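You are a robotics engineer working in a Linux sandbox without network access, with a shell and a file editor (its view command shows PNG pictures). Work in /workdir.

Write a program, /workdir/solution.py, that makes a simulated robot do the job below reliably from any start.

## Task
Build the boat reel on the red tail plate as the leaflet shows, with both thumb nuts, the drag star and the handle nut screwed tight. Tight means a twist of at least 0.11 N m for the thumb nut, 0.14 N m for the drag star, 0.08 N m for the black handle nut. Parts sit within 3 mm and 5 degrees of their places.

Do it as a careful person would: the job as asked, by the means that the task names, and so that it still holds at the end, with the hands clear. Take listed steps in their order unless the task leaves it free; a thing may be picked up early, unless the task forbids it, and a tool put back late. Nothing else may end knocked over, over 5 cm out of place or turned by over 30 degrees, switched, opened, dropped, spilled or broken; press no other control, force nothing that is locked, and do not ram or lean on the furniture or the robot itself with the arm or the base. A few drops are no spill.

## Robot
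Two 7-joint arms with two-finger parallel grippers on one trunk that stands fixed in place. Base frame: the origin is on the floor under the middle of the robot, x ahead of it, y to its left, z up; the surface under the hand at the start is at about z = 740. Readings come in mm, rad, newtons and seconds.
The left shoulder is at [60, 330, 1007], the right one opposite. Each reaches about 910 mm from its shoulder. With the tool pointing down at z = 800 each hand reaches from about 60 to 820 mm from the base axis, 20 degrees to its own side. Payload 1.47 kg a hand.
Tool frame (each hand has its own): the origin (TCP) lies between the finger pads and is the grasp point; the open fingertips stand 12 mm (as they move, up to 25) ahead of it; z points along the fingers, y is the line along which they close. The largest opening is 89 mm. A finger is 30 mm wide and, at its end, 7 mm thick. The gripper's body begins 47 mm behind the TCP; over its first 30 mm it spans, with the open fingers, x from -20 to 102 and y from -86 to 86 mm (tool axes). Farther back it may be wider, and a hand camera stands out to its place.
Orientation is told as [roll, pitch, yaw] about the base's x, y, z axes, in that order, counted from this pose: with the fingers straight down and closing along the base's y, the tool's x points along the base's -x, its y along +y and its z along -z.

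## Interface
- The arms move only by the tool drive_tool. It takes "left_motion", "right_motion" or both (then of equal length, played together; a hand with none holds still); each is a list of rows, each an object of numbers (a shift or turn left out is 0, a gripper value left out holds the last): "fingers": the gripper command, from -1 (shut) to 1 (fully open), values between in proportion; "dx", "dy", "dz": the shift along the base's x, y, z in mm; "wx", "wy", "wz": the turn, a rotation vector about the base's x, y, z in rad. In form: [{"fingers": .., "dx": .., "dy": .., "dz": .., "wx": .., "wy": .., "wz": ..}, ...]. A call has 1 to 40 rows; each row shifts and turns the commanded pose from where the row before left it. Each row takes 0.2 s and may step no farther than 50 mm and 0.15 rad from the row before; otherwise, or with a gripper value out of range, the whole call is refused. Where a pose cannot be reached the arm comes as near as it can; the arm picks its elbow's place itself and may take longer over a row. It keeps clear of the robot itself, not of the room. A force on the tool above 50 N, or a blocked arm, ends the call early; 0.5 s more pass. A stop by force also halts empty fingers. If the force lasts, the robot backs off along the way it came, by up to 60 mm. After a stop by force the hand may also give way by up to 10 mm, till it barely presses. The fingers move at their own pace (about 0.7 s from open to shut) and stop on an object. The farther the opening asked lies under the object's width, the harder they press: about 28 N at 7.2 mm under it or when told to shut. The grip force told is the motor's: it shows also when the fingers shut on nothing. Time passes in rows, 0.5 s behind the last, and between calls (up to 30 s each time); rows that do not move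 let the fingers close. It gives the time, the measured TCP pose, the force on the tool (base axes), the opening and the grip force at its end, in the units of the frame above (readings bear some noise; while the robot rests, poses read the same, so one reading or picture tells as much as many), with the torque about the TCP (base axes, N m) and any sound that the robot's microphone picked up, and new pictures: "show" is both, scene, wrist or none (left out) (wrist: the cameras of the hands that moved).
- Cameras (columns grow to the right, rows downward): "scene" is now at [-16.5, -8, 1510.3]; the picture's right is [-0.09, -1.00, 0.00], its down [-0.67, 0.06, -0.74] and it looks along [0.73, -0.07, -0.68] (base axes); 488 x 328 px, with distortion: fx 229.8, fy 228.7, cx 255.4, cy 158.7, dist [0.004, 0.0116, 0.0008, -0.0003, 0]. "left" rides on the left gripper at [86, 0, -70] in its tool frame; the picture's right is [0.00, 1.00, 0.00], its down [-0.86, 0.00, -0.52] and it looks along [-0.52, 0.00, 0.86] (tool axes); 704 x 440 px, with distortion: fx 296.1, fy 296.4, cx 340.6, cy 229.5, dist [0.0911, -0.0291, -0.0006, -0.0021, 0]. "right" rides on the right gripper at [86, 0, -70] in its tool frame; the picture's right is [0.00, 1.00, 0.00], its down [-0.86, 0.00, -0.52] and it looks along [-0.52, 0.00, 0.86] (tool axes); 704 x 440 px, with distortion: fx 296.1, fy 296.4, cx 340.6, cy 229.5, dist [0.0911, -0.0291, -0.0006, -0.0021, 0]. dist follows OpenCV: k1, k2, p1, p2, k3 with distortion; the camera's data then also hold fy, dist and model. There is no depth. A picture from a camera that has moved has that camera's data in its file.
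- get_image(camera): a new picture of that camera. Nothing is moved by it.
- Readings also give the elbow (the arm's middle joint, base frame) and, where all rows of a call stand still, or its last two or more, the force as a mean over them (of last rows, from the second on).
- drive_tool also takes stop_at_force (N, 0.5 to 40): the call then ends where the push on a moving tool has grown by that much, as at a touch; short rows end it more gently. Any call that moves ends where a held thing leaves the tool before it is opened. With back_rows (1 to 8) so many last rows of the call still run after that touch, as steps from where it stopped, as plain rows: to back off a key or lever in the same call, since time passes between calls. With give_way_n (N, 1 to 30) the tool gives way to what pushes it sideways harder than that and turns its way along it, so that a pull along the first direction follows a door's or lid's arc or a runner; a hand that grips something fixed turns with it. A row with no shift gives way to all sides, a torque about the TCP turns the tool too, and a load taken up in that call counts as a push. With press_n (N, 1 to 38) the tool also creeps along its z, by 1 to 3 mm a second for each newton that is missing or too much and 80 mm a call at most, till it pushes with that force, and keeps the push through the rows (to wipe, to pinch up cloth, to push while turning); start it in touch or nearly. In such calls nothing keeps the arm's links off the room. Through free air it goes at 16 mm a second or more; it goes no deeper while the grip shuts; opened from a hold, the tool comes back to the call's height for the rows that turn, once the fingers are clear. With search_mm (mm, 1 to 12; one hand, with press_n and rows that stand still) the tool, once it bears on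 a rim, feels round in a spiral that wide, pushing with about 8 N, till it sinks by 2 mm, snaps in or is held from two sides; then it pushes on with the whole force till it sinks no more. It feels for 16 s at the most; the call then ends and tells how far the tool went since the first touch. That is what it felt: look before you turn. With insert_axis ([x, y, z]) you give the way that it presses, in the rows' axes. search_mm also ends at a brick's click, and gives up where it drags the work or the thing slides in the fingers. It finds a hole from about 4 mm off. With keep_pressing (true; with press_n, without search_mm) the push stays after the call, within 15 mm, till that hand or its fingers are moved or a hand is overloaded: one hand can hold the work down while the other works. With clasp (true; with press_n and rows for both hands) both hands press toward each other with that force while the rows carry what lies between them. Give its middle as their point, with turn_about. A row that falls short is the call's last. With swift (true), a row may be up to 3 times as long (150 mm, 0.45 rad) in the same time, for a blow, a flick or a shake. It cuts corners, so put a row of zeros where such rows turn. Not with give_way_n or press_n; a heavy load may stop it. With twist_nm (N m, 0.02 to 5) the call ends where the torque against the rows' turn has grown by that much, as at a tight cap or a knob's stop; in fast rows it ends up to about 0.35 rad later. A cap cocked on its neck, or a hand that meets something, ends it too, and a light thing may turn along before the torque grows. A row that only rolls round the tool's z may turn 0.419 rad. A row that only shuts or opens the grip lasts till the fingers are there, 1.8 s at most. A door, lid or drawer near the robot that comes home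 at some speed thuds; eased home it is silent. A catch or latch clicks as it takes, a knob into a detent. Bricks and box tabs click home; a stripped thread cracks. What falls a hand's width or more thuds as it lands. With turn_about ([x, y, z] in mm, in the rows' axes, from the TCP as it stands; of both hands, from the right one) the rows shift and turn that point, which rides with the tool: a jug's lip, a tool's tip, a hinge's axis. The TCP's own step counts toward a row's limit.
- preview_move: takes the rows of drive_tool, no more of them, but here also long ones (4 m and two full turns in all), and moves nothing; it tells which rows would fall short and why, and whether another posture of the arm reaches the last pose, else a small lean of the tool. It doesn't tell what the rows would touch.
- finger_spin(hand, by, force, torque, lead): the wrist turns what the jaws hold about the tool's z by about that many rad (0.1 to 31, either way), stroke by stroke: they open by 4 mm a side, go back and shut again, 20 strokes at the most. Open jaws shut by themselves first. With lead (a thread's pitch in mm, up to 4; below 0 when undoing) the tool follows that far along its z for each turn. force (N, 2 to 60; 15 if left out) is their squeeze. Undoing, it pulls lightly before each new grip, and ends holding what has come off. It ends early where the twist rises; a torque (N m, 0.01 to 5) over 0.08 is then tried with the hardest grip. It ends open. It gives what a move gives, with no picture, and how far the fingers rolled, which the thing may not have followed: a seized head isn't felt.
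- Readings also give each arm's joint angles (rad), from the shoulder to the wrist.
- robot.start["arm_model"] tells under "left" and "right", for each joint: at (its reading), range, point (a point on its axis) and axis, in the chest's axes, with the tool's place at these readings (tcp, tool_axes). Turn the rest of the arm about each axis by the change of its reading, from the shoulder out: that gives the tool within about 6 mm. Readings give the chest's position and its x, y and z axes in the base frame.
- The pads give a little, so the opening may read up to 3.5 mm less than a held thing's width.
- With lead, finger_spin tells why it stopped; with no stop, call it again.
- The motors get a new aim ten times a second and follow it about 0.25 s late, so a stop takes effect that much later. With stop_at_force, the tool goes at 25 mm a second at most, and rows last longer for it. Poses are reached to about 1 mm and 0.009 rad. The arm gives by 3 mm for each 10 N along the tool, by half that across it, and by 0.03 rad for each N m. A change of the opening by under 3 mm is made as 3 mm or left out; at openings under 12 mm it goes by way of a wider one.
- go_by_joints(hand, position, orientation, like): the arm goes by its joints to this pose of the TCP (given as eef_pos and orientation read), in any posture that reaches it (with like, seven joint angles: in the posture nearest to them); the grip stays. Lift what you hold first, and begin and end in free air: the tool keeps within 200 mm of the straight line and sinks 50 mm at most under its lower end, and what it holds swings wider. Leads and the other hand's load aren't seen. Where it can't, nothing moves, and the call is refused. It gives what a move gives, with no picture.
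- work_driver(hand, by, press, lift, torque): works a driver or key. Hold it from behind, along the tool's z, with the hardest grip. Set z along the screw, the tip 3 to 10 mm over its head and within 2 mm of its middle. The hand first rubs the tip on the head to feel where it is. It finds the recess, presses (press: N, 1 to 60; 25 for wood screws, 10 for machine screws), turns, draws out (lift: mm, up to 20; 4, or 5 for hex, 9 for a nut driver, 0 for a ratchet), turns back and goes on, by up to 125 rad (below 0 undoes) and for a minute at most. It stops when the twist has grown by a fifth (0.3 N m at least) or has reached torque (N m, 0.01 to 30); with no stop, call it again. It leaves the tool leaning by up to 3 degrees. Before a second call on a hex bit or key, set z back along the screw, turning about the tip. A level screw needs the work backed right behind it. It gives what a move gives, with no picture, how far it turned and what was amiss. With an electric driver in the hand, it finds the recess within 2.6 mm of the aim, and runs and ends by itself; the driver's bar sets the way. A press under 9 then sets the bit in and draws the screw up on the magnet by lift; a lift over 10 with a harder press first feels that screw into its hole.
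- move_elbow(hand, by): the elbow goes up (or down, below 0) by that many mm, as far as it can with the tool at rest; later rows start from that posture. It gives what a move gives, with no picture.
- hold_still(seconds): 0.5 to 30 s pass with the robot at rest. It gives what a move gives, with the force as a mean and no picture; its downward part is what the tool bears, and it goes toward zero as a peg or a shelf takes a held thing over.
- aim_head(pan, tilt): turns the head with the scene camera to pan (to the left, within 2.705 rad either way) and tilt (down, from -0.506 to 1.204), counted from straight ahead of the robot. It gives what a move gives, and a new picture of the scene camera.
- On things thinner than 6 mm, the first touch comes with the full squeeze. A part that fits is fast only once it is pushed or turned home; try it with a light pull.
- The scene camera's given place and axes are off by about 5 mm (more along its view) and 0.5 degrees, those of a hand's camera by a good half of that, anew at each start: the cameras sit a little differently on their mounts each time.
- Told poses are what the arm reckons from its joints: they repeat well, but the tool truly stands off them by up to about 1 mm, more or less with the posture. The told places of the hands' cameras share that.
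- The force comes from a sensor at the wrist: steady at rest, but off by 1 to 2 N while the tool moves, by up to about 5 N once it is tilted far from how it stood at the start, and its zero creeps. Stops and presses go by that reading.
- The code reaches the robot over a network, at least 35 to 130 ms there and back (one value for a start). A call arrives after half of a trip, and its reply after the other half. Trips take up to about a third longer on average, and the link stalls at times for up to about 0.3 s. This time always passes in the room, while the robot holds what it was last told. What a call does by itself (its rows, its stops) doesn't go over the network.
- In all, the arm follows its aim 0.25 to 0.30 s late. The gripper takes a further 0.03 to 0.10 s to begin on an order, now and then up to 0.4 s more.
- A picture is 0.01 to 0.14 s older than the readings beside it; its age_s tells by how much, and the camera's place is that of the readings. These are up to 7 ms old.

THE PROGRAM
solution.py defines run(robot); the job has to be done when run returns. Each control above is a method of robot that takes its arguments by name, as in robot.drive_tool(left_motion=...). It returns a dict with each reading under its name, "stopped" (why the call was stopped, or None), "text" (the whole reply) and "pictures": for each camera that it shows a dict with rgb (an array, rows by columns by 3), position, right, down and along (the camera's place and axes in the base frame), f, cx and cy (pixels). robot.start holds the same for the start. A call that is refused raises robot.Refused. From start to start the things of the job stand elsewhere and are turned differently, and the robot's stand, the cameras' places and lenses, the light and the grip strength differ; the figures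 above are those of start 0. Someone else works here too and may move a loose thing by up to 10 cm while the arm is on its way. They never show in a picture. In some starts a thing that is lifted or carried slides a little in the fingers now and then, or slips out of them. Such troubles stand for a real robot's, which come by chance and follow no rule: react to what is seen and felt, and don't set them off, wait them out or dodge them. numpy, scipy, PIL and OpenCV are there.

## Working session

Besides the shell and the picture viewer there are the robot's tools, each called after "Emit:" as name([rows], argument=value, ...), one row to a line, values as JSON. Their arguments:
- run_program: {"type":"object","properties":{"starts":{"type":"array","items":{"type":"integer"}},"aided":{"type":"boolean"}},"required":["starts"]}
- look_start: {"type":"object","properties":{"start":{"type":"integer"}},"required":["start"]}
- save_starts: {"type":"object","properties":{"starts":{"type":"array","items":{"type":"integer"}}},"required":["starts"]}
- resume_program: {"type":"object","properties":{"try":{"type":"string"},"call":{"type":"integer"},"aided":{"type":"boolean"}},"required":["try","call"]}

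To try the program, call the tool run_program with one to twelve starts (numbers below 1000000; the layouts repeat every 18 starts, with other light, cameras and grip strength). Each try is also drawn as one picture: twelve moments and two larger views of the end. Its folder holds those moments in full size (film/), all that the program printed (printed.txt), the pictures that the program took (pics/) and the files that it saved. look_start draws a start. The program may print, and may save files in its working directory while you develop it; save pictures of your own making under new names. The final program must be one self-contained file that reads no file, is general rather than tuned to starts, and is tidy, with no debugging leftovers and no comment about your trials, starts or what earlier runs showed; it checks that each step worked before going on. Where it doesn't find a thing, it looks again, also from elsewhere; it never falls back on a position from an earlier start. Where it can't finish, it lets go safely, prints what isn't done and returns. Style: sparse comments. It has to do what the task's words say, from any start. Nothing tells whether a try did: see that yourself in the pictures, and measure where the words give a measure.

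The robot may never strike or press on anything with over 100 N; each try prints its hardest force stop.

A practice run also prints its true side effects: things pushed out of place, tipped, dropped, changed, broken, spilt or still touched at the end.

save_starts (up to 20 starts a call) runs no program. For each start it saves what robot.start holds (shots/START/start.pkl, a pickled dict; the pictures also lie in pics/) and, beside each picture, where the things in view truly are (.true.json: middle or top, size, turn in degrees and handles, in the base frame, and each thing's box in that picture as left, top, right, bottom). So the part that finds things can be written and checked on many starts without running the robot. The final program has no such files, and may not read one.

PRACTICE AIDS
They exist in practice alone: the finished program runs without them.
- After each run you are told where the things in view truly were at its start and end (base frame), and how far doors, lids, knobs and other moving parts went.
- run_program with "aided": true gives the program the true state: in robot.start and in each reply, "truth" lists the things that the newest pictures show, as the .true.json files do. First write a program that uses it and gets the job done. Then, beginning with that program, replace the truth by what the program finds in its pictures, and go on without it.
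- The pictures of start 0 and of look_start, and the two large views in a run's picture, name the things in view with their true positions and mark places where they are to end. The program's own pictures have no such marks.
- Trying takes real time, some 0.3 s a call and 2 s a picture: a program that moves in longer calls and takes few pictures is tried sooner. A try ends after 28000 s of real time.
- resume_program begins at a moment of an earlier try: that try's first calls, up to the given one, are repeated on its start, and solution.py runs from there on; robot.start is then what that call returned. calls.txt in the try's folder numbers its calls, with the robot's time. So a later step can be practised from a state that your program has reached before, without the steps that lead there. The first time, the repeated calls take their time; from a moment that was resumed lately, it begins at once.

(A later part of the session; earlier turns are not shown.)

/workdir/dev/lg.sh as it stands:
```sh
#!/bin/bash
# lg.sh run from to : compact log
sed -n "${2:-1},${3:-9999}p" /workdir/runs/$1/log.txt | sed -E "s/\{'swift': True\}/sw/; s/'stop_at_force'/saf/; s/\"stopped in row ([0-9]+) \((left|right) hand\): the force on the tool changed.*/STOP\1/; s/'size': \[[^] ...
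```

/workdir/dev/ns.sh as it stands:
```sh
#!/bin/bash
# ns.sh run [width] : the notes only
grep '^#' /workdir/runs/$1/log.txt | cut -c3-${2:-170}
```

```bash
cd /workdir; cp dev/sol.py /tmp/sol_018.py; for s in 25 26; do echo == $s; dev/ns.sh 018_start$s 200 | sed -n '/FIT drag star/,$p'; done
```

```text
== 25
FIT drag star call 514
INSPECT 1s drag star True [751.7 -523.8 744.5] t0 y14 TRUE d[1.3 -1.2 -0.5] t0 y13 z740
PLAN 0s drag star right  c1.4 [741 -521 765 ln0 sp631 ro-0.1] [637 -130 871 ln0 sp546 ro0.9] goal z846 t0 tipz 3.0
PICK True
GRIP moved 0.5 0.4 -1.5 0.3 0.4 0.2 e0.65 n152 [639.9 -118.1 890.4] t1 y105 TRUE d[1.1 1.1 0.6] t1 y104 z886
REEL [639.7 -97.9 752.9] y0.6 TRUE 640 -99 y0 z752
GRIP moved -0.7 0.6 -0.6 0.2 0.3 -0.2 e0.68 n151 [638.6 -119.1 885.0] t1 y105 TRUE d[1.4 2.1 2.0] t1 y104 z882
REEL [639.7 -97.9 752.9] y0.7 TRUE 640 -99 y0 z752
GRIP moved 0.2 0.3 -0.2 0.2 0.3 -0.0 e0.67 n154 [638.3 -119.3 885.4] t1 y106 TRUE d[1.7 2.3 1.6] t1 y104 z882
REEL [639.3 -97.7 753.0] y1.0 TRUE 640 -99 y0 z752
GRIP moved -0.0 -0.2 0.2 -0.1 -0.1 -0.3 e0.68 n151 [638.1 -120.1 865.9] t0 y105 TRUE d[1.9 2.1 2.1] t1 y104 z863
REEL [639.5 -97.4 752.7] y0.9 TRUE 640 -99 y0 z752
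INSERT False h48.2
GRIP moved -0.2 -0.1 0.1 1.1 1.6 0.4 e0.64 n150 [450.6 -0.3 770.4] t2 y113 TRUE d[1.4 2.3 1.6] t2 y112 z766
INSPECT 0s drag star True [450.3 1.7 744.5] t0 y112 TRUE d[0.7 -0.7 -0.5] t0 y112 z740
PLAN 0s drag star right  c0.6 [456 4 764 ln0 sp442 ro0.0] [643 -115 871 ln0 sp556 ro0.8] goal z847 t0 tipz 2.0
PICK True
GRIP moved 0.6 0.0 0.1 0.7 0.1 0.8 e0.66 n139 [638.3 -119.1 892.9] t1 y137 TRUE d[0.7 -0.9 -0.9] t0 y137 z888
REEL [639.7 -97.9 752.4] y1.1 TRUE 640 -99 y1 z752
GRIP moved 0.1 0.1 0.0 0.9 0.2 -0.2 e0.64 n143 [638.4 -118.4 867.5] t1 y136 TRUE d[0.6 -0.6 -0.5] t0 y136 z862
REEL [639.0 -98.1 752.2] y1.7 TRUE 640 -99 y1 z752
stroke 1.61/1.60 0.13   639.6 -121.5 F 1.8 -2.7 -0.3
BITES True w-0.2 True
INSERT True h8.5
STROKES ('right', '225 deg', '[640 -121 868 ln0 sp551 ro1.6]')
REEL [639.1 -98.1 752.8] y1.4 TRUE 640 -100 y0 z752
stroke 3.36/3.35 0.28 0.07  639.7 -121.1 F -2.6 -3.2 2.6
stroke 3.77/3.76 0.28 0.07  639.4 -121.4 F 3.2 -1.5 0.1
stroke 3.77/3.77 0.28 0.07  639.3 -121.6 F 4.6 -0.8 0.3
END cpu 80
== 26
FIT drag star call 431
INSPECT 1s drag star True [787.4 -302.4 744.5] t0 y-143 TRUE d[2.6 3.4 -0.5] t0 y73 z740
PLAN 0s drag star right  c1.8 [782 -306 766 ln5 sp629 ro0.6] [587 69 872 ln5 sp579 ro0.7] goal z846 t0 tipz 4.0
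PICK True
GO FAILED [587 69 912 ln5 sp587 ro0.7] -0.19 0.99 0.50 1.00 -0.39 1.16 -0.49
INSERT False h-26.1
INSPECT 1s drag star True [788.3 -301.3 744.5] t0 y130 TRUE d[2.7 0.3 -0.5] t0 y58 z740
PLAN 0s drag star right  c2.1 [784 -296 766 ln5 sp636 ro-1.0] [587 69 872 ln5 sp579 ro0.7] goal z846 t0 tipz 4.0
PICK True
GRIP moved 0.1 -1.0 -1.4 0.0 -0.7 -0.4 e0.73 n150 [588.1 77.0 890.7] t0 y-104 TRUE d[-1.1 2.0 1.3] t0 y-176 z887
REEL [588.8 100.8 752.0] y0.5 TRUE 589 100 y0 z752
GRIP moved 0.5 -0.3 -0.8 0.0 -0.2 -0.1 e0.75 n152 [588.5 75.6 876.2] t0 y-105 TRUE d[-0.5 2.4 1.8] t0 y-176 z873
REEL [588.5 101.2 751.9] y0.3 TRUE 589 100 y0 z752
GRIP moved 0.6 0.1 -0.9 0.0 -0.5 0.2 e0.75 n151 [588.6 76.6 875.3] t1 y-105 TRUE d[-0.6 3.4 2.7] t1 y-176 z873
REEL [589.6 102.0 752.2] y-0.0 TRUE 590 101 y1 z752
GRIP moved 0.3 0.0 -0.2 0.0 -0.6 0.3 e0.75 n151 [588.0 76.0 865.0] t1 y-105 TRUE d[-1.0 3.0 2.0] t3 y-177 z861
REEL [589.5 101.8 751.6] y-0.1 TRUE 590 101 y0 z752
INSERT False h48.2
GRIP moved 2.1 0.0 -0.1 0.0 -2.3 1.1 e0.75 n148 [389.5 -78.8 773.5] t12 y-134 TRUE d[1.5 3.8 2.5] t12 y153 z764
INSPECT 0s drag star True [391.1 -77.0 744.5] t0 y153 TRUE d[-0.1 0.0 -0.5] t0 y153 z740
PLAN 0s drag star right  c1.5 [394 -71 764 ln0 sp346 ro0.8] [591 85 870 ln0 sp608 ro0.7] goal z846 t0 tipz 2.0
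PICK True
GRIP moved 0.7 -0.0 -1.1 -1.3 -0.5 2.0 e0.69 n142 [588.1 79.5 889.7] t2 y152 TRUE d[-0.1 0.5 0.3] t3 y153 z884
REEL [589.2 101.1 751.8] y0.0 TRUE 590 101 y1 z752
GRIP moved -0.0 0.3 -0.5 -0.1 -0.1 0.3 e0.71 n142 [587.0 79.0 866.1] t1 y150 TRUE d[-0.0 1.0 0.9] t1 y150 z862
REEL [588.9 101.0 751.4] y0.3 TRUE 590 101 y1 z752
stroke 1.59/1.60 0.13   589.4 77.7 F 0.8 -0.6 0.1
BITES True w-0.2 True
INSERT True h9.3
STROKES ('right', '225 deg', '[589 78 868 ln0 sp602 ro1.7]')
REEL [588.4 101.6 752.2] y-0.5 TRUE 590 101 y0 z752
stroke 3.86/3.85 0.28 0.07  588.1 78.5 F 0.4 -3.7 1.8
stroke 3.78/3.77 0.28 0.07  588.0 78.2 F 1.4 -3.5 2.6
stroke 3.77/3.76 0.28 0.07  587.9 77.9 F 0.4 -4.1 2.6
stroke 3.76/3.76 0.28 0.07  588.1 77.8 F -2.2 -4.5 4.5
END cpu 79
```

```bash
cd /workdir; cat src/c_vision.py src/d_finding.py
```

```text
# ---------------------------------------------------------------- seeing

def tip_of(opening):
    """How far the fingertips stand ahead of the TCP."""
    return np.interp(opening, [0, 13, 21.4, 34.3, 43.9, 56.1, 66.7, 77.9, 88.8],
                     [24.3, 25, 25, 24.5, 23.6, 21.8, 19.4, 16.2, 12.3])


FINGER = Shape(block(-15, 15, 0, 7, -40, 0, BLACK), block(-11, 11, 7, 13.5, -42, -6, BLACK),
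               block(-19, 19, 2, 24, -56, -36, BLACK), block(-19, 19, 10, 50, -80, -46, BLACK))


def fingers_at(tool, opening):
    return [(FINGER, tool @ turn(z=a) @ shift(0, opening / 2, tip_of(opening))) for a in (0, pi)]


class Camera:
    """A hand camera: straightens its pictures and keeps the correction to its told place."""

    def __init__(self, picture):
        self.size = picture["rgb"].shape[1::-1]
        self.told_focal = np.array([picture["f"], picture["fy"]])
        self.middle = np.array([picture["cx"], picture["cy"]])
        K = np.array([[picture["f"], 0, picture["cx"]], [0, picture["fy"], picture["cy"]], [0, 0, 1]])
        self.maps = cv2.initUndistortRectifyMap(K, np.array(picture["dist"]), None, K, self.size, cv2.CV_32FC1)
        self.valid = cv2.erode(cv2.remap(np.ones(self.size[::-1], np.uint8), *self.maps, cv2.INTER_NEAREST),
                               np.ones((7, 7)), borderValue=0) > 0
        self.fix, self.white = np.zeros(7), np.zeros(3)

    def balance(self, views):
        """Sets the white point by the bare wood of the table's near side."""
        spots = np.mgrid[350:500:10, -500:500:10, TABLE:TABLE + 1].reshape(3, -1).T
        wood = [sample(v.rgb, v.project(spots[v.shows(spots)])[:, None])[:, 0] for v in views]
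        tones = np.log(np.concatenate(wood) + 6.0)
        light = tones.mean(1, keepdims=True)
        self.white = np.median(tones - light, axis=0) + np.median(light) - [0.24, 0, -0.245]


class View:
    def __init__(self, camera, picture, tool, opening):
        self.camera, self.tool, self.fingers = camera, tool, fingers_at(tool, opening)
        straight = cv2.remap(picture["rgb"], *camera.maps, cv2.INTER_CUBIC, borderMode=cv2.BORDER_REPLICATE)
        self.rgb = cv2.GaussianBlur(straight, None, 0.6)
        self.told = pose(picture["position"], np.array([picture["right"], picture["down"], picture["along"]]).T)
        self.place()

    def place(self):
        self.pose = self.told @ from_twist(self.camera.fix[:6])
        self.eye = self.pose[:3, 3]
        self.focal = self.camera.told_focal * (1 + self.camera.fix[6])

    def project(self, points):
        c = (points - self.eye) @ self.pose[:3, :3]
        return c[..., :2] / np.maximum(c[..., 2:], 1) * self.focal + self.camera.middle

    def rays(self, pixels):
        return np.c_[(pixels - self.camera.middle) / self.focal, np.ones(len(pixels))] @ self.pose[:3, :3].T

    def shows(self, points, blockers=()):
        u, v = np.clip(self.project(points), 0, np.array(self.camera.size) - 1).astype(int).T
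        seen = self.camera.valid[v, u]
        for shape, T in [*self.fingers, *blockers]:
            rays = points[seen] - self.eye
            seen[seen] = shape.cast(T, self.eye, rays)[0] > 1 - 0.7 / norm(rays, axis=1)
        return seen

    @cached_property
    def colours(self):
        """How well each pixel matches each colour, from -100 to 100."""
        r, g, b = cv2.split(np.log(self.rgb + np.float32(6)) - self.camera.white.astype(np.float32))
        red, blue, light = r - g, b - g, (r + g + b) / 3
        warmth, hue = (red - blue) / 2, (red + blue) / 2
        tint = np.hypot(warmth, 1.5 * hue)
        dip = cv2.morphologyEx(light, cv2.MORPH_BLACKHAT, np.ones((9, 9)))
        match = {STEEL: ramp(tint, 0.15, 0.08) * ramp(light, -0.7, -0.3),
                 BRASS: ramp(blue, -0.45, -0.62),
                 BLACK: ramp(tint + 0.05 * np.maximum(light, -0.7), 0.15, 0.1) * ramp(light, 0.25, -0.05),
                 RED: ramp(hue, 0.04, 0.1),
                 CREAM: ramp(warmth, 0.19, 0.13) * ramp(abs(hue), 0.09, 0.05) * ramp(light, -0.5, -0.1),
                 SLATE: ramp(warmth, 0.03, -0.03) * ramp(light, 0.6, 0.3),
                 PINE: ramp(hue, -0.015, -0.05) * ramp(blue, -0.62, -0.45),
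                 HOLE: 0.5 + 0.5 * np.maximum(ramp(light, -1.2, -1.8), ramp(dip, 0.3, 0.8))}
        return np.dstack([(200 * match[c] - 100).astype(np.int8) for c in COLOURS])

    def cover(self, things, margin=2):
        """The pixels taken up by these things."""
        mask = np.zeros(self.rgb.shape[:2], np.uint8)
        for shape, T in things:
            for prism in shape.prisms:
                outline = np.clip(self.project(apply(T, prism.corners)), -20000, 20000)
                cv2.fillConvexPoly(mask, cv2.convexHull(np.rint(outline).astype(np.int32)), 1)
        return cv2.dilate(mask, np.ones((2 * margin + 1,) * 2)) > 0


def sample(image, pixels):
    return cv2.remap(image, pixels.astype(np.float32), None, cv2.INTER_LINEAR, borderMode=cv2.BORDER_REPLICATE)


class Trace:
    """The visible edges of a shape in one view, with the picture's contrast along a short line across each."""

    def __init__(self, view, shape, T, blockers, reach):
        eye = apply(inv(T), view.eye)
        point, along, n1, n2 = shape.edges.transpose(1, 0, 2)
        sight = unit(eye - point)
        f1, f2 = (n1 * sight).sum(1), (n2 * sight).sum(1)
        outline = (f1 > 0) != (f2 > 0)
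        chosen = np.flatnonzero(outline | (f1 > 0.1) & (f2 > 0.1) & ((n1 * n2).sum(1) < 0.5))
        chosen = chosen[:500]
        points = apply(T, point[chosen])
        pixels = view.project(points)
        step = view.project(points + 0.1 * along[chosen] @ T[:3, :3].T) - pixels
        normals = unit(step[:, ::-1] * [1, -1])
        self.count = len(chosen)
        seen = view.shows(points, [(shape, T), *blockers])
        if seen.any():
            depth = (points[seen] - view.eye) @ view.pose[:3, 2]
            beside = [view.eye + view.rays(pixels[seen] + s * normals[seen]) * depth[:, None] for s in (-3, 3)]
            seen[seen] = view.shows(beside[0], blockers) & view.shows(beside[1], blockers)
        self.view, self.index = view, chosen[seen]
        self.points, self.pixels, self.normals = points[seen], pixels[seen], normals[seen]
        self.span = np.minimum(norm(step[seen], axis=1) * 20 / 3, 1)
        self.offsets = np.arange(-reach, reach + 0.1, 0.5)
        self.contrast = np.zeros((0, len(self.offsets)))
        if seen.any():
            lines = self.pixels[:, None] + np.arange(-reach - 0.5, reach + 0.6, 0.5)[:, None] * self.normals[:, None]
            side = self.normals[:, None, ::-1] * [1, -1]
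            tones = np.log(sum(sample(view.rgb, lines + s * side) / 3 for s in (-1, 0, 1)) + 25)
            change = tones[:, 2:] - tones[:, :-2]
            grey = change.mean(2, keepdims=True)
            self.contrast = np.sqrt(grey[..., 0] ** 2 + 4 * ((change - grey) ** 2).sum(2))

    def slopes(self, frame):
        """How far each edge moves in the picture per twist of the shape in this frame."""
        view = self.view
        c = (self.points - view.eye) @ view.pose[:3, :3]
        g = self.normals * view.focal / c[:, 2:]
        g = np.c_[g, -(g * c[:, :2]).sum(1) / c[:, 2]] @ view.pose[:3, :3].T @ frame[:3, :3]
        return np.c_[g, np.cross(apply(inv(frame), self.points), g)]

    def pull(self, moved, blur):
        """Where the nearby contrast draws each edge, and how much that is to be trusted."""
        power = self.contrast ** 2
        peak = np.zeros_like(power)
        peak[:, 1:-1] = power[:, 1:-1] * (power[:, 1:-1] >= np.maximum(power[:, 2:], power[:, :-2]))
        bend = np.zeros_like(power)
        bend[:, 1:-1] = (power[:, 2:] - power[:, :-2]) / (2 * power[:, 1:-1] - power[:, 2:] - power[:, :-2] + 1e-9) / 4
        at = self.offsets + np.clip(bend, -0.25, 0.25)
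        weight = peak / (peak + 0.012) * np.exp(-0.5 * ((at - moved[:, None]) / blur) ** 2)
        total = weight.sum(1)
        return (weight * at).sum(1) / (total + 1e-9), total / (total + 0.3) * self.span


def refine(shape, T, views, spread, blockers=(), reaches=(6, 3, 3), frame=None, riders=()):
    """Moves a shape and its riders onto their edges; spread is the uncertainty along and about the frame's axes."""
    if frame is None:
        frame = shift(*apply(T, shape.centre))
    local, prior = inv(frame) @ T, np.diag(1 / np.square(spread))
    for reach in reaches:
        group = [(s, frame @ local @ inv(T) @ P) for s, P in [(shape, T), *riders]]
        traces = [Trace(view, *thing, [*blockers, *group[:i], *group[i + 1:]], reach + 2)
                  for view in views for i, thing in enumerate(group)]
        traces = [trace for trace in traces if len(trace.index)]
        if not traces:
            break
        slopes = [t.slopes(frame) for t in traces]
        J = np.concatenate(slopes)
        so_far, step = twist_of(local @ inv(T) @ frame), np.zeros(6)
        for blur in np.linspace(reach / 2, max(reach / 4, 0.9), 5):
            target, weight = np.concatenate([t.pull(s @ step, blur) for t, s in zip(traces, slopes)], axis=1)
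            weight *= 0.5
            step = np.linalg.solve(J.T @ (J * weight[:, None]) + prior, J.T @ (weight * target) - prior @ so_far)
        local = from_twist(step) @ local
    return frame @ local


def calibrate(views, things):
    """Finds each camera's true seat from views of the same things, given as (shape, pose, spread)."""
    cameras = list(dict.fromkeys(v.camera for v in views))
    spread = np.r_[np.tile([3, 3, 3, 0.008, 0.008, 0.008, 0.01], len(cameras)), np.ravel([t[2] for t in things])]
    state = np.r_[np.ravel([c.fix for c in cameras]), np.zeros(6 * len(things))]
    first, prior = 7 * len(cameras), np.diag(spread ** -2.0)
    for reach in (14, 10, 7, 5, 3, 3, 0):
        poses = [T @ from_twist(x) for (_, T, _), x in zip(things, state[first:].reshape(-1, 6))]
        for camera, fix in zip(cameras, state[:first].reshape(-1, 7)):
            camera.fix = fix.copy()
        for view in views:
            view.place()
        if not reach:
            return poses
        placed = [(t[0], T) for t, T in zip(things, poses)]
        traces, slopes = [], []
        for view, (i, (shape, T)) in itertools.product(views, enumerate(placed)):
            trace = Trace(view, shape, T, placed[:i] + placed[i + 1:], reach + 2)
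            J, k = np.zeros((len(trace.index), len(state))), 7 * cameras.index(view.camera)
            J[:, k:k + 6] = -trace.slopes(view.pose)
            J[:, k + 6] = ((trace.pixels - view.camera.middle) * trace.normals).sum(1)
            J[:, first + 6 * i:first + 6 * i + 6] = trace.slopes(T)
            traces.append(trace)
            slopes.append(J)
        J, step = np.concatenate(slopes), np.zeros(len(state))
        for blur in np.linspace(reach / 2, max(reach / 4, 1.2), 6):
            target, weight = np.concatenate([t.pull(s @ step, blur) for t, s in zip(traces, slopes)], axis=1)
            weight *= 0.1
            step = np.linalg.solve(J.T @ (J * weight[:, None]) + prior, J.T @ (weight * target) - prior @ state)
        state += step

# ---------------------------------------------------------------- finding

class Sight:
    """Views of a place, less the pixels that lie off the working area or that known things account for."""

    def __init__(self, views, area, things=()):
        self.views, self.area, self.things, self.free = list(views), area, [], []
        for view in views:
            rays = view.rays(np.mgrid[:view.camera.size[1]:4, :view.camera.size[0]:4].reshape(2, -1)[::-1].T + 1.5)
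            ground = view.eye + rays * ((TABLE - view.eye[2]) / np.minimum(rays[:, 2:], -1e-3))
            inside = ((ground[:, :2] > area[0]) & (ground[:, :2] < area[1])).all(1)
            inside = cv2.resize(inside.reshape(-1, view.camera.size[0] // 4).astype(np.uint8), view.camera.size) > 0
            self.free.append(view.camera.valid & inside & ~view.cover(view.fingers, 4))
        self.explain(*things)

    def explain(self, *things):
        self.things += things
        self.free = [free & ~view.cover(things) for view, free in zip(self.views, self.free)]

    def of(self, point, radius, count=4):
        """The few views that show this place best, as (view, free pixels)."""
        ring = point + radius * DIRECTIONS
        ranked = []
        for view, free in zip(self.views, self.free):
            u, v = np.clip(view.project(ring), 0, np.array(view.camera.size) - 1).astype(int).T
            if free[v, u].mean() > 0.25:
                ranked.append((free[v, u].mean() / norm(view.eye - point), view, free))
        return [r[1:] for r in sorted(ranked, key=lambda r: -r[0])[:count]]

    def blobs(self, colour):
        """Unexplained patches of a colour, as (area in mm2, view, pixels), the largest first."""
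        found = []
        for view, free in zip(self.views, self.free):
            mask = ((view.colours[..., colour] > 40) & free).astype(np.uint8)
            mask = cv2.morphologyEx(mask, cv2.MORPH_OPEN, np.ones((2, 2)))
            _, labels, stats, middles = cv2.connectedComponentsWithStats(mask)
            for k in np.flatnonzero(stats[1:, 4] > 30) + 1:
                depth = (TABLE + 20 - view.eye[2]) / view.rays(middles[k:k + 1])[0, 2]
                pixels = np.argwhere(labels == k)[::1 + stats[k, 4] // 400, ::-1]
                found.append((stats[k, 4] * (depth / view.focal[0]) ** 2, view, pixels))
        return sorted(found, key=lambda blob: -blob[0])


def guesses(view, pixels, count, rng):
    """Places in space behind some of these pixels."""
    middle = pixels.mean(0)
    picked = middle + (pixels[rng.integers(len(pixels), size=count)] - middle) * rng.uniform(0, 1, (count, 1))
    rays = view.rays(picked + rng.normal(size=(count, 2)) * 2)
    return view.eye + rays * ((TABLE + rng.uniform(4, 45, (count, 1)) - view.eye[2]) / rays[:, 2:])


def attitudes(count, lean, rng):
    """Random attitudes that lean by no more than this angle."""
    angles = rng.uniform(-pi, pi, (count, 3))
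    angles[:, 1] = np.arccos(rng.uniform(np.cos(lean), 1, count))
    return Rotation.from_euler("zyz", angles).as_matrix()


def colour_fit(shape, axes, places, shown):
    """For many poses: the area whose colour fits less that which doesn't, and the whole area that is judged."""
    patches, areas = shape.patches
    points = np.c_[patches[:, :3] - shape.centre, np.ones(len(patches))].astype(np.float32).T
    normals, colour = patches[:, 3:6].T, patches[:, 7].astype(np.int32)
    rising = axes[:, 2].astype(np.float32) @ normals
    score, whole = np.zeros(len(axes)), np.zeros(len(axes))
    for view, free in shown:
        width, height = view.camera.size
        lens = np.array([[view.focal[0], 0, view.camera.middle[0] + 0.5],
                         [0, view.focal[1], view.camera.middle[1] + 0.5], [0, 0, 1]]) @ view.pose[:3, :3].T
        offsets = places - view.eye
        matrices = (lens @ np.concatenate([axes, offsets[..., None]], axis=2)).astype(np.float32)
        u, v, w = matrices.transpose(1, 0, 2) @ points
        w = np.maximum(w, 1)
        pixel = np.clip(v / w, 0, height - 1).astype(np.int32) * width + np.clip(u / w, 0, width - 1).astype(np.int32)
        toward = -unit(offsets).astype(np.float32)
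        local = np.einsum("nij,ni->nj", axes, toward).astype(np.float32)
        facing = local @ normals
        weight = np.maximum(facing, 0) * areas[(local @ DIRECTIONS.T).argmax(1)] * free.take(pixel)
        # Steel shows its own colour only where it mirrors the room rather than the table.
        weight *= np.where(colour == STEEL, ramp(2 * facing * rising - toward[:, 2:], -0.2, 0.2), np.float32(1))
        score += (weight * view.colours.take(pixel * len(COLOURS) + colour)).sum(1) / 100
        whole += weight @ (colour != HOLE)
    return score, whole


def hole_fit(shape, axes, places, views):
    """For many poses: how much darker than their rims those holes look that face a camera."""
    ring = np.array([[np.cos(a), np.sin(a), 0] for a in np.arange(8) * pi / 4])
    score = np.zeros(len(axes))
    for (middle, radius, side), view in itertools.product(shape.mouths, views):
        spots = np.r_[0.4 * radius * ring, (radius + 2) * ring] + middle - shape.centre
        spots = spots @ axes.transpose(0, 2, 1) + places[:, None]
        light = np.log(sample(view.rgb, view.project(spots)).mean(2) + 6)
        depth = np.sort(light[:, 8:], axis=1)[:, 1] - light[:, :8].mean(1)
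        facing = side * (axes[:, :, 2] * unit(view.eye - places)).sum(1)
        score += ramp(facing, 0.15, 0.4) * (np.clip(depth, 0, 0.8) - 0.2) * view.shows(spots[:, 0])
    return score


def edge_fit(shape, T, views, blockers=()):
    """The share of a shape's visible edges that the pictures bear out, and how many were looked at."""
    hits, count = 0.0, 0.0
    for view in views:
        trace = Trace(view, shape, T, blockers, 3)
        hits += trace.pull(np.zeros(len(trace.index)), 0.9)[1].sum()
        count += 0.77 * trace.span.sum()
    return hits / (count + 3), count


def search(shape, shown, places, lean, rng, chains=14):
    """The poses that fit the colours best, grown from guesses at the shape's middle; the best first."""
    corners = (shape.corners - shape.centre)[::1 + len(shape.corners) // 100]
    freedom, brood = (np.ones(3), 40) if lean else (UP, 24)

    def judge(axes, places):
        lowest = (axes[:, 2] @ corners.T).min(1)
        places[:, 2] = np.clip(places[:, 2], TABLE - 1 - lowest, TABLE + 21 - lowest)
        return colour_fit(shape, axes, places, shown)[0]

    axes, places = attitudes(len(places), lean, rng), places.copy()
    scores = judge(axes, places)
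    best = np.argsort(-scores)[:chains]
    for stride in (0.3, 0.25, 0.2, 0.15, 0.11, 0.08, 0.06, 0.04, 0.03):
        jolt = rng.normal(size=(2, brood * len(best), 3)) * rng.uniform(0, stride, (2, brood * len(best), 1))
        jolt[:, ::brood] = 0
        axes = Rotation.from_rotvec(1.5 * jolt[0] * freedom).as_matrix() @ np.repeat(axes[best], brood, 0)
        places = np.repeat(places[best], brood, 0) + jolt[1] * (shape.radius + 10)
        scores = judge(axes, places)
        best = scores.reshape(-1, brood).argmax(1) + brood * np.arange(len(best))
        best = best[np.argsort(-scores[best])[:max(chains // 2, len(best) - 1)]]
    return [pose(places[i], axes[i]) @ shift(*-shape.centre) for i in best if scores[i] > 0]


def level(shape, T, height=None):
    """The same pose stood upright, with its foot at this height."""
    T = about(apply(T, shape.centre), turn(*unit(np.cross(T[:3, 2], UP)) * tilt_of(T))) @ T
    return T if height is None else shift(z=height - T[2, 3]) @ T


def find_fixture(shape, colour, sight, rng, side=0):
    """The pose of a large thing that stands on the table, from the largest patches of its colour."""
    places = [guesses(view, pixels, 500, rng) for area, view, pixels in sight.blobs(colour) if area > 1500]
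    places = [p for p in places if side * (p[:, 1].mean() - np.mean(sight.area, 0)[1]) >= 0][:3]
    if not places:
        return None
    places = np.concatenate(places) + rng.normal(size=(500 * len(places), 3)) * shape.radius / 5
    shown = sight.of(np.median(places, 0), shape.radius / 2, 8)
    for T in search(shape, shown, places, 0, rng)[:1]:
        T = refine(shape, level(shape, T, TABLE), [view for view, _ in shown], [20, 20, 0.1, 1e-4, 1e-4, 0.2],
                   sight.things, (14, 8, 4, 3))
        return T if abs(yaw_of(T)) < pi / 2 else T @ turn(z=pi)


class Match:
    """A pose of a part, drawn onto the edges in the views, with how well it accounts for them."""

    def __init__(self, part, T, shown, blockers, reaches=(5, 3)):
        shape, views = part.shape, [view for view, _ in shown]
        self.upright = tilt_of(T) < 0.01
        lean = 1e-4 if self.upright else 0.1
        spin = 0.1 if part.spins else lean
        T = refine(shape, T, views, [2, 2, 2, lean, lean, spin], blockers, reaches)
        for height in (TABLE, TABLE + BOARD):
            if self.upright and abs(T[2, 3] - height) < 4:
                T = refine(shape, level(shape, T, height), views, [2, 2, 0.01, lean, lean, spin], blockers, (3,))
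        if part.flips and T[2, 2] < 0:
            T = T @ part.flip
        self.part, self.pose, self.middle = part, T, apply(T, shape.centre)
        score, whole = colour_fit(shape, T[None, :3, :3], self.middle[None], shown)
        self.score, self.fill = score[0] / len(views), score[0] / (whole[0] + 5)
        self.holes = hole_fit(shape, T[None, :3, :3], self.middle[None], views)[0]
        self.edges, self.seen = edge_fit(shape, T, views, blockers)
        self.merit = max(self.score, 1) ** 0.5 * self.edges * (1.2 if self.upright else 1)
        if part.blind:
            self.merit *= np.exp(np.clip(self.holes, -1, 1) / 2)
        self.sound = self.fill > 0.3 and self.edges > 0.45


def matches(part, shown, places, blockers, rng, each=1):
    """The best few upright, leaning and other poses of a part at these places."""
    found, shape, views = [], part.shape, [view for view, _ in shown]
    for lean, share in ((0, 0.3), (0.8, 0.4), (pi, 1)):
        kept = []
        for T in search(shape, shown, places[:int(share * len(places))], lean, rng):
            if len(kept) < each and not any(part.alike(T, other) for other in kept):
                kept.append(T)
        for T in kept:
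            match = Match(part, T, shown, blockers)
            if part.spins == 1 and norm(shape.centre[:2]) < 1:
                turns = Rotation.from_rotvec(np.arange(0, 2 * pi, 0.025)[:, None] * UP).as_matrix()
                match = Match(part, by_holes(shape, match.pose[:3, :3] @ turns, match.middle, views, rng), shown, blockers)
            found.append(match)
    if part.blind and found:
        middle = max(found, key=lambda m: m.merit).middle
        found.append(Match(part, by_holes(shape, attitudes(4000, pi, rng), middle, views, rng), shown, blockers, (2,)))
    return sorted(found, key=lambda m: -m.merit)


def by_holes(shape, axes, middle, views, rng):
    """Of these attitudes about a known middle, the one that puts the holes on dark spots."""
    places = middle + rng.normal(size=(len(axes), 3)) * 0.3
    best = hole_fit(shape, axes, places, views).argmax()
    return pose(places[best], axes[best]) @ shift(*-shape.centre)


def identify(parts, sight, rng):
    """Gives these parts their poses, accounting for the largest patches of colour first."""
    blobs = [(*blob, colour) for colour in (RED, BRASS, STEEL, BLACK) for blob in sight.blobs(colour)]
    tried = []
    for _, view, pixels, colour in sorted(blobs, key=lambda blob: -blob[0]):
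        free = sight.free[sight.views.index(view)][pixels[:, 1], pixels[:, 0]]
        kinds = {p.name: p for p in parts if p.pose is None and colour in p.shape.colours}
        if free.mean() < 0.4 or free.sum() < 30 or not kinds:
            continue
        places = guesses(view, pixels[free], 2000, rng)
        middle = np.median(places, 0)
        shown = sight.of(middle, 20)
        if sum(norm(middle - other) < 20 for other in tried) >= 3 or len(shown) < 2:
            continue
        tried.append(middle)
        found = [m for part in kinds.values() for m in matches(part, shown, places, sight.things, rng)]
        best = max((m for m in found if m.sound), key=lambda m: m.merit, default=None)
        if best:
            best.part.pose = best.pose
            sight.explain((best.part.shape, best.pose))
```

```bash
cd /workdir; n=$(grep -n 'STROKES' runs/018_start25/log.txt | tail -1 | cut -d: -f1); dev/lg.sh 018_start25 $n 9999 210; n=$(grep -n 'STROKES' runs/018_start26/log.txt | tail -1 | cut -d: -f1); dev/lg.sh 018_start26 $n 9999 210
```

```text
# STROKES ('right', '225 deg', '[640 -121 868 ln0 sp551 ro1.6]')
608 1274.4 drag_star  sw r[639.9 -120.6 909.7|0 0 -1.723] F[0.0 -0.3 0.2] M[0.06 -0.01 0.03] w62.4 g0 
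# REEL [639.1 -98.1 752.8] y1.4 TRUE 640 -100 y0 z752
609 1278.5 drag_star  {saf: 4} r[639.9 -120.1 875.7|0 0 -1.733] F[-0.1 -0.1 0.3] M[0.04 -0.03 0.03] w62.4 g0 
610 1280.2 drag_star   r[640.3 -120.0 876.2|0 0 -1.733] F[0.3 0.3 0.0] M[0.03 -0.02 0.04] w54.1 g27 
611 1283.8 drag_star  {'swift': True, 'twist_nm': 0.07} r[640.3 -123.7 876.2|0 0 1.193] F[-2.6 -3.2 2.6] M[0.00 -0.02 0.06] w54.1 g28 
# stroke 3.36/3.35 0.28 0.07  639.7 -121.1 F -2.6 -3.2 2.6
612 1285.7 drag_star   r[639.7 -124.4 875.7|0 0 1.189] F[-0.2 -0.2 0.3] M[0.05 -0.05 0.04] w62.4 g0 
613 1289.0 drag_star  sw r[639.6 -117.6 874.8|0 0 -1.304] F[-0.2 -0.1 0.3] M[0.03 -0.04 0.03] w62.4 g0 
614 1291.0 drag_star   r[638.8 -117.5 875.0|0 0 -1.305] F[-3.3 -1.8 1.4] M[0.01 0.00 0.00] w52.9 g27 
615 1296.3 drag_star  {'swift': True, 'twist_nm': 0.07} r[639.4 -127.0 874.3|0 0 1.210] F[3.2 -1.5 0.1] M[0.01 -0.18 0.03] w52.9 g27 
# stroke 3.77/3.76 0.28 0.07  639.4 -121.4 F 3.2 -1.5 0.1
616 1297.4 drag_star   r[637.2 -124.1 873.5|0 0 1.217] F[-0.4 -0.3 0.0] M[0.07 -0.08 0.03] w63.2 g0 
617 1300.6 drag_star  sw r[639.4 -121.5 873.9|0 0 -1.314] F[-0.1 -0.1 0.1] M[0.03 -0.04 0.03] w63.2 g0 
618 1302.2 drag_star   r[639.0 -121.8 873.8|0 0 -1.318] F[-3.3 -1.7 1.4] M[0.05 -0.05 0.00] w52.4 g28 
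619 1308.3 drag_star  {'swift': True, 'twist_nm': 0.07} r[640.9 -123.7 873.3|-0.010 0 1.197] F[4.6 -0.8 0.3] M[0.08 -0.27 0.05] w51.7 g26 
# stroke 3.77/3.77 0.28 0.07  639.3 -121.6 F 4.6 -0.8 0.3
620 1310.2 drag_star   r[641.6 -124.3 872.9|0 0 1.196] F[-0.2 0.1 0.1] M[0.00 -0.05 0.02] w63.2 g0 
621 1313.5 drag_star  sw r[637.0 -118.8 873.5|0 0 -1.304] F[-0.1 -0.1 0.4] M[0.03 -0.03 0.03] w63.2 g0 
622 1315.1 drag_star   r[639.1 -118.0 876.1|0.012 0.010 -1.302] F[3.4 1.3 1.4] M[0.00 -0.18 0.07] w49.6 g28 
623 1316.1 drag_star   r[637.0 -118.5 874.3|0 0 -1.302] F[0.0 -0.2 0.5] M[0.04 -0.02 0.03] w62.7 g0 
624 1318.6 drag_star   r[637.3 -118.4 925.2|0 0 -1.302] F[0.0 0.0 0.1] M[0.02 -0.02 0.02] w62.7 g0 
625 1320.9 drag_star  sw r[539.4 -459.8 980.5|0 0 3.141] F[0.2 -0.1 0.2] M[0.04 0.02 0.03] w62.7 g0 
# END cpu 80
# STROKES ('right', '225 deg', '[589 78 868 ln0 sp602 ro1.7]')
530 1148.3 drag_star  sw r[588.1 78.9 910.1|0 0 -0.852] F[-0.4 -0.1 0.5] M[-0.03 -0.08 0.02] w62.3 g0 
# REEL [588.4 101.6 752.2] y-0.5 TRUE 590 101 y0 z752
531 1152.6 drag_star  {saf: 4} r[588.2 78.9 875.5|0 0 -0.872] F[-0.4 0.2 0.4] M[-0.07 -0.07 0.02] w62.3 g0 
532 1154.4 drag_star   r[587.8 78.6 875.7|0 0 -0.871] F[-0.3 -0.3 0.4] M[-0.03 -0.04 0.02] w53.9 g28 
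533 1160.0 drag_star  {'swift': True, 'twist_nm': 0.07} r[589.7 75.5 875.1|0 0 1.557] F[0.4 -3.7 1.8] M[-0.11 -0.06 0.04] w53.6 g28 
# stroke 3.86/3.85 0.28 0.07  588.1 78.5 F 0.4 -3.7 1.8
534 1161.4 drag_star   r[589.5 75.4 874.9|0 0 1.553] F[-0.4 0.1 0.3] M[-0.05 -0.07 0.02] w63.5 g0 
535 1164.6 drag_star  sw r[586.3 81.9 874.6|0 0 -0.946] F[-0.4 0.2 0.4] M[-0.06 -0.07 0.01] w63.5 g0 
536 1166.2 drag_star   r[586.3 81.8 874.7|0 0 -0.946] F[-3.3 -1.7 2.5] M[-0.07 -0.05 0.02] w53.6 g28 
537 1171.0 drag_star  {'swift': True, 'twist_nm': 0.07} r[589.3 71.4 874.0|0 0 1.562] F[1.4 -3.5 2.6] M[-0.11 -0.01 0.03] w53.6 g28 
# stroke 3.78/3.77 0.28 0.07  588.0 78.2 F 1.4 -3.5 2.6
538 1172.4 drag_star   r[589.7 72.0 873.6|0 0 1.558] F[-0.6 0.2 0.0] M[-0.06 -0.11 0.01] w63.5 g0 
539 1175.6 drag_star  sw r[585.7 80.6 873.1|0 -0.010 -0.944] F[-0.3 0.3 0.4] M[-0.07 -0.05 0.01] w63.5 g0 
540 1177.1 drag_star   r[585.5 80.3 873.5|0 -0.010 -0.944] F[-2.4 -1.1 0.7] M[-0.05 -0.05 0.03] w52.8 g28 
541 1181.5 drag_star  {'swift': True, 'twist_nm': 0.07} r[590.7 71.3 872.9|0 0 1.568] F[0.4 -4.1 2.6] M[-0.17 0.04 0.04] w52.8 g28 
# stroke 3.77/3.76 0.28 0.07  587.9 77.9 F 0.4 -4.1 2.6
542 1183.0 drag_star   r[590.7 71.5 872.9|0 0 1.562] F[-0.4 0.4 0.3] M[-0.10 -0.07 0.02] w62.3 g0 
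543 1186.2 drag_star  sw r[585.2 80.6 872.0|0 0 -0.948] F[-0.5 0.2 0.2] M[-0.06 -0.10 0.02] w62.3 g0 
544 1187.8 drag_star   r[586.0 80.9 872.5|0 0 -0.948] F[1.2 1.3 2.2] M[-0.12 -0.04 0.02] w53.6 g28 
545 1194.0 drag_star  {'swift': True, 'twist_nm': 0.07} r[589.7 71.1 872.2|0 0 1.576] F[-2.2 -4.5 4.5] M[-0.04 -0.02 0.05] w53.6 g28 
# stroke 3.76/3.76 0.28 0.07  588.1 77.8 F -2.2 -4.5 4.5
546 1195.8 drag_star   r[589.3 70.6 871.9|0 0 1.576] F[-0.6 0.2 0.1] M[-0.05 -0.10 0.02] w63.2 g0 
547 1199.2 drag_star  sw r[587.6 80.6 871.0|0 0 -0.948] F[-0.4 -0.1 0.1] M[-0.04 -0.08 0.03] w63.2 g0 
548 1200.9 drag_star   r[588.1 81.9 872.5|0 0 -0.944] F[0.9 3.0 1.0] M[-0.04 -0.04 0.03] w49.6 g27 
549 1201.9 drag_star   r[588.1 81.0 871.5|0 0 -0.953] F[-0.1 0.3 0.1] M[-0.08 -0.04 0.02] w62.9 g0 
550 1204.3 drag_star   r[588.3 80.3 923.3|0 0 -0.953] F[-0.1 -0.1 0.5] M[-0.04 -0.03 0.01] w62.9 g0 
551 1207.3 drag_star  sw r[539.5 -460.5 981.2|0 0 3.138] F[-0.5 0.3 0.2] M[-0.09 -0.09 0.01] w62.9 g0 
# END cpu 79
```

```bash
cd /workdir; n=$(grep -n 'FIT drag star' runs/018_start25/log.txt | tail -1 | cut -d: -f1); dev/lg.sh 018_start25 $n $((n+75)) 190
```

```text
# FIT drag star call 514
515 1109.2 drag_star  sw r[737.0 -536.2 798.5|-0.204 0.217 2.026] F[0.2 -0.3 -0.3] M[0.05 0.00 0.04] w88.7 g0 
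516 1112.1 drag_star  sw r[714.1 -527.3 843.3|0.297 -0.182 -2.367] F[-0.4 -0.6 0.3] M[0.11 -0.07 0.06] w88.7 g0 
# INSPECT 1s drag star True [751.7 -523.8 744.5] t0 y14 TRUE d[1.3 -1.2 -0.5] t0 y13 z740
# PLAN 0s drag star right  c1.4 [741 -521 765 ln0 sp631 ro-0.1] [637 -130 871 ln0 sp546 ro0.9] goal z846 t0 tipz 3.0
517 1115.4 drag_star  sw r[740.3 -520.7 819.8|0 0 2.751] F[-0.1 -0.5 0.1] M[0.08 -0.04 0.02] w66.0 g0 
518 1117.5 drag_star  {saf: 5} r[740.9 -520.9 787.6|0 0 2.751] F[-0.2 -0.4 0.1] M[0.06 -0.04 0.03] w66.0 g0 
519 1120.0 drag_star  {saf: 4} r[740.9 -520.7 764.6|0 0 2.751] F[0.0 -0.5 0.1] M[0.08 -0.02 0.02] w66.0 g0 
520 1121.5 drag_star   r[741.1 -520.8 765.0|0 0 2.751] F[0.0 -0.4 0.3] M[0.07 -0.02 0.03] w54.1 g27 
521 1123.8 drag_star   r[740.8 -520.7 800.2|0 0 2.751] F[0.0 -0.4 -0.5] M[0.07 -0.01 0.02] w54.1 g28 
# PICK True
522 1127.8 drag_star  sw r[637.6 -128.8 911.9|0 0 -1.934] F[-0.2 -0.2 -0.4] M[0.04 -0.04 0.03] w54.1 g28 
# GRIP moved 0.5 0.4 -1.5 0.3 0.4 0.2 e0.65 n152 [639.9 -118.1 890.4] t1 y105 TRUE d[1.1 1.1 0.6] t1 y104 z886
# REEL [639.7 -97.9 752.9] y0.6 TRUE 640 -99 y0 z752
523 1128.8 drag_star   r[637.5 -130.0 909.5|0 0 -1.927] F[0.0 -0.1 -0.3] M[0.02 -0.02 0.03] w54.1 g28 
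524 1129.6 drag_star   r[637.4 -129.7 908.2|0 0 -1.925] F[0.1 -0.3 -0.3] M[0.05 0.00 0.02] w54.1 g28 
525 1131.8 drag_star  {saf: 3.5} r[637.5 -130.6 903.3|0 0 -1.925] F[-0.5 -1.0 -0.2] M[0.05 -0.03 0.03] w54.1 g28 [STOP8
526 1132.9 drag_star   r[636.5 -129.1 907.0|0 0 -1.934] F[0.1 -0.3 -0.3] M[0.05 0.00 0.03] w54.1 g28 
# GRIP moved -0.7 0.6 -0.6 0.2 0.3 -0.2 e0.68 n151 [638.6 -119.1 885.0] t1 y105 TRUE d[1.4 2.1 2.0] t1 y104 z882
# REEL [639.7 -97.9 752.9] y0.7 TRUE 640 -99 y0 z752
527 1133.8 drag_star   r[637.6 -129.2 907.0|0 0.018 -1.935] F[-0.1 -0.6 -0.3] M[0.10 -0.02 0.02] w54.1 g27 
528 1134.7 drag_star   r[637.3 -128.9 906.8|0 0.017 -1.925] F[0.1 -0.3 -0.4] M[0.05 0.00 0.02] w54.1 g28 
529 1136.5 drag_star  {saf: 3.5} r[637.9 -128.5 904.0|0 0.017 -1.925] F[-0.2 -0.4 0.5] M[0.07 -0.03 0.02] w54.1 g28 [STOP6
530 1137.6 drag_star   r[636.8 -129.7 907.5|0 0.014 -1.925] F[-0.1 -0.3 -0.3] M[0.05 -0.02 0.03] w54.1 g28 
# GRIP moved 0.2 0.3 -0.2 0.2 0.3 -0.0 e0.67 n154 [638.3 -119.3 885.4] t1 y106 TRUE d[1.7 2.3 1.6] t1 y104 z882
# REEL [639.3 -97.7 753.0] y1.0 TRUE 640 -99 y0 z752
531 1138.6 drag_star   r[636.3 -129.3 907.2|0 0.022 -1.918] F[-0.2 -0.2 -0.5] M[0.05 -0.03 0.03] w54.1 g28 
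532 1139.4 drag_star   r[637.0 -128.9 907.3|0 0.025 -1.916] F[0.1 -0.5 -0.1] M[0.08 0.00 0.03] w54.1 g28 
533 1141.3 drag_star  {saf: 3.5} r[636.5 -129.1 903.7|0 0.023 -1.916] F[-0.4 -0.6 0.6] M[0.08 -0.03 0.03] w54.1 g28 [STOP6
534 1142.4 drag_star   r[636.5 -129.1 906.8|0 0.025 -1.916] F[-0.3 -0.3 -0.6] M[0.06 -0.04 0.02] w54.1 g27 
535 1143.2 drag_star   r[637.4 -131.1 907.8|0 0.025 -1.916] F[-0.1 -0.5 0.1] M[0.07 -0.02 0.03] w54.1 g28 
536 1144.1 drag_star   r[637.7 -131.2 906.5|0 0.022 -1.925] F[0.3 -0.4 0.0] M[0.06 0.01 0.03] w54.1 g28 
537 1145.8 drag_star  {saf: 3.5} r[637.3 -131.4 902.6|0 0.023 -1.922] F[-0.4 -0.6 0.2] M[0.07 0.00 0.03] w54.1 g28 [STOP6
538 1146.9 drag_star   r[637.8 -130.3 905.9|0 0.023 -1.922] F[0.1 -0.3 -0.3] M[0.05 0.01 0.03] w54.1 g28 
539 1147.8 drag_star   r[639.3 -128.3 905.8|0 0.023 -1.922] F[0.0 -0.3 -0.5] M[0.05 -0.01 0.03] w54.1 g28 
540 1150.1 drag_star  {saf: 8} r[639.8 -127.5 903.8|0 0.028 -1.922] F[-0.1 -0.3 0.4] M[0.08 -0.01 0.03] w54.1 g28 [STOP9
541 1151.2 drag_star   r[637.8 -128.3 907.4|0 0.016 -1.911] F[0.1 -0.3 -0.3] M[0.06 -0.02 0.02] w54.1 g27 
542 1152.2 drag_star   r[635.2 -130.7 906.9|0 0.016 -1.913] F[-0.1 -0.5 -0.4] M[0.07 -0.02 0.03] w54.1 g27 
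543 1153.1 drag_star   r[635.2 -130.6 906.7|0 0.016 -1.913] F[0.0 -0.3 -0.2] M[0.06 0.00 0.02] w54.1 g27 
544 1156.2 drag_star  {saf: 3.5} r[635.8 -130.8 894.3|0 0.021 -1.915] F[-0.1 -2.8 0.7] M[-0.03 -0.02 0.01] w54.1 g28 [STOP12
545 1157.3 drag_star   r[635.8 -129.5 896.9|0 0.021 -1.915] F[0.6 -2.6 -0.6] M[0.00 0.03 0.01] w54.1 g28 
546 1158.3 drag_star   r[638.2 -130.1 898.0|0 0.021 -1.923] F[-1.8 -2.8 0.3] M[0.01 0.05 0.04] w54.1 g28 
547 1161.0 drag_star  {saf: 9} r[638.0 -130.6 894.5|0 0.021 -1.923] F[-1.7 -2.8 -0.1] M[0.02 0.05 0.04] w54.1 g28 [STOP10
548 1162.0 drag_star   r[639.0 -129.9 897.4|0 0.025 -1.913] F[-1.7 -1.6 -1.3] M[0.01 0.04 0.03] w54.1 g28 
549 1163.1 drag_star   r[638.3 -127.6 898.7|0 0.024 -1.915] F[-0.9 -2.9 -0.5] M[0.00 -0.01 0.02] w54.1 g28 
550 1165.7 drag_star  {saf: 9} r[638.2 -128.8 895.4|0 0.023 -1.915] F[-0.7 -2.7 -0.5] M[0.00 0.04 0.03] w54.1 g28 [STOP10
551 1166.7 drag_star   r[636.9 -126.9 899.2|0 0.023 -1.917] F[-0.2 -3.4 -0.5] M[-0.02 0.03 0.01] w54.1 g28 
552 1167.8 drag_star   r[636.3 -129.4 898.8|0 0.024 -1.915] F[0.4 -2.4 -0.7] M[-0.02 0.02 0.02] w54.1 g28 
553 1172.3 drag_star  {saf: 9} r[636.4 -130.8 884.2|0 0.024 -1.915] F[0.4 -3.0 0.0] M[0.00 0.04 0.01] w54.1 g28 [STOP17
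554 1173.4 drag_star   r[636.2 -130.7 887.8|0 0.023 -1.923] F[0.4 -1.8 -0.7] M[-0.01 0.04 0.01] w54.1 g28 
# GRIP moved -0.0 -0.2 0.2 -0.1 -0.1 -0.3 e0.68 n151 [638.1 -120.1 865.9] t0 y105 TRUE d[1.9 2.1 2.1] t1 y104 z863
# REEL [639.5 -97.4 752.7] y0.9 TRUE 640 -99 y0 z752
555 1174.5 drag_star   r[638.4 -129.4 887.3|0 0.017 -1.925] F[-3.3 -4.7 1.7] M[-0.07 0.10 0.03] w54.1 g28 
556 1176.9 drag_star  {saf: 9} r[638.6 -129.3 885.3|0 0.019 -1.923] F[-2.5 -3.6 1.2] M[0.00 0.03 0.04] w54.1 g28 [STOP8
557 1178.0 drag_star   r[640.1 -126.6 887.7|0 0.021 -1.910] F[-1.4 -2.5 -0.7] M[-0.04 0.01 0.03] w54.1 g28 
558 1179.0 drag_star   r[636.8 -126.7 888.9|0 0.023 -1.913] F[0.4 -2.8 -0.4] M[-0.02 -0.03 0.00] w54.1 g28 
559 1181.5 drag_star  {saf: 9} r[636.8 -129.4 884.9|0 0.021 -1.915] F[-0.8 -2.0 -0.5] M[-0.06 0.04 0.01] w54.1 g28 [STOP9
560 1182.7 drag_star   r[636.1 -129.0 888.7|0 0.021 -1.917] F[1.0 -2.6 -1.1] M[-0.02 -0.04 0.00] w54.1 g28 
561 1183.8 drag_star   r[638.0 -130.5 888.9|0 0.021 -1.913] F[-2.2 -1.1 -0.4] M[0.01 0.09 0.04] w54.1 g28 
562 1186.6 drag_star  {saf: 9} r[638.3 -131.6 884.3|0 0.021 -1.914] F[-1.4 -1.6 -0.1] M[0.00 0.04 0.04] w54.1 g28 [STOP9
563 1187.7 drag_star   r[639.4 -131.5 886.6|0 0.018 -1.913] F[-2.6 -1.1 -1.2] M[0.01 0.06 0.05] w54.1 g28 
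564 1188.7 drag_star   r[639.6 -127.5 888.0|0 0.016 -1.915] F[-1.8 -3.1 0.1] M[-0.03 0.06 0.03] w54.1 g28 
565 1191.0 drag_star  {saf: 9} r[640.3 -127.9 886.4|0 0.016 -1.915] F[-1.9 -2.7 -0.4] M[0.00 0.08 0.04] w54.1 g28 [STOP8
566 1192.3 drag_star   r[638.5 -126.3 889.8|0 0.024 -1.918] F[0.2 -2.7 -1.0] M[-0.04 0.00 0.01] w54.1 g28 
567 1193.3 drag_star   r[634.6 -129.9 889.7|0 0.025 -1.916] F[1.8 -2.2 -1.1] M[0.01 -0.03 -0.01] w54.1 g28 
568 1196.3 drag_star  {saf: 9} r[635.3 -130.8 884.4|0.012 0.026 -1.919] F[1.1 -2.8 -0.3] M[0.01 0.00 0.01] w54.1 g28 [STOP10
569 1197.4 drag_star   r[634.1 -130.1 887.4|0 0.021 -1.913] F[1.7 -2.5 -0.9] M[0.01 -0.02 0.00] w54.1 g28 
570 1198.4 drag_star   r[639.1 -129.0 887.0|0 0.019 -1.913] F[-0.9 -2.7 -0.6] M[0.00 0.02 0.03] w54.1 g28 
571 1200.8 drag_star  {saf: 9} r[638.9 -129.5 885.3|0 0.019 -1.913] F[-2.0 -3.3 1.0] M[-0.01 0.03 0.03] w54.1 g28 [STOP8
572 1201.8 drag_star   r[640.0 -128.0 887.3|0 0.017 -1.911] F[-1.7 -2.4 -0.6] M[0.00 0.04 0.03] w54.1 g28 
573 1203.1 drag_star   r[637.0 -126.1 888.3|0 0.019 -1.913] F[0.8 -2.9 -0.5] M[-0.03 0.01 0.01] w54.1 g28 
574 1205.5 drag_star  {saf: 9} r[637.4 -128.5 885.4|0 0.018 -1.916] F[-0.6 -2.7 -0.7] M[0.00 0.00 0.02] w54.1 g28 [STOP9
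575 1206.7 drag_star   r[636.3 -127.1 888.3|0 0.018 -1.918] F[-0.1 -3.3 -1.1] M[-0.03 0.02 0.01] w54.1 g27 
576 1208.0 drag_star   r[637.6 -131.4 889.8|0 0.021 -1.915] F[0.4 -0.2 -0.6] M[0.04 0.05 0.02] w54.1 g28 
577 1210.8 drag_star  {saf: 9} r[637.5 -131.9 883.0|0 0.019 -1.916] F[-0.1 -0.3 -0.3] M[0.03 0.01 0.03] w54.1 g28 [STOP9
578 1211.8 drag_star   r[637.5 -132.8 886.9|0 0.026 -1.916] F[0.0 0.0 -0.3] M[0.01 -0.01 0.02] w54.1 g28 
```

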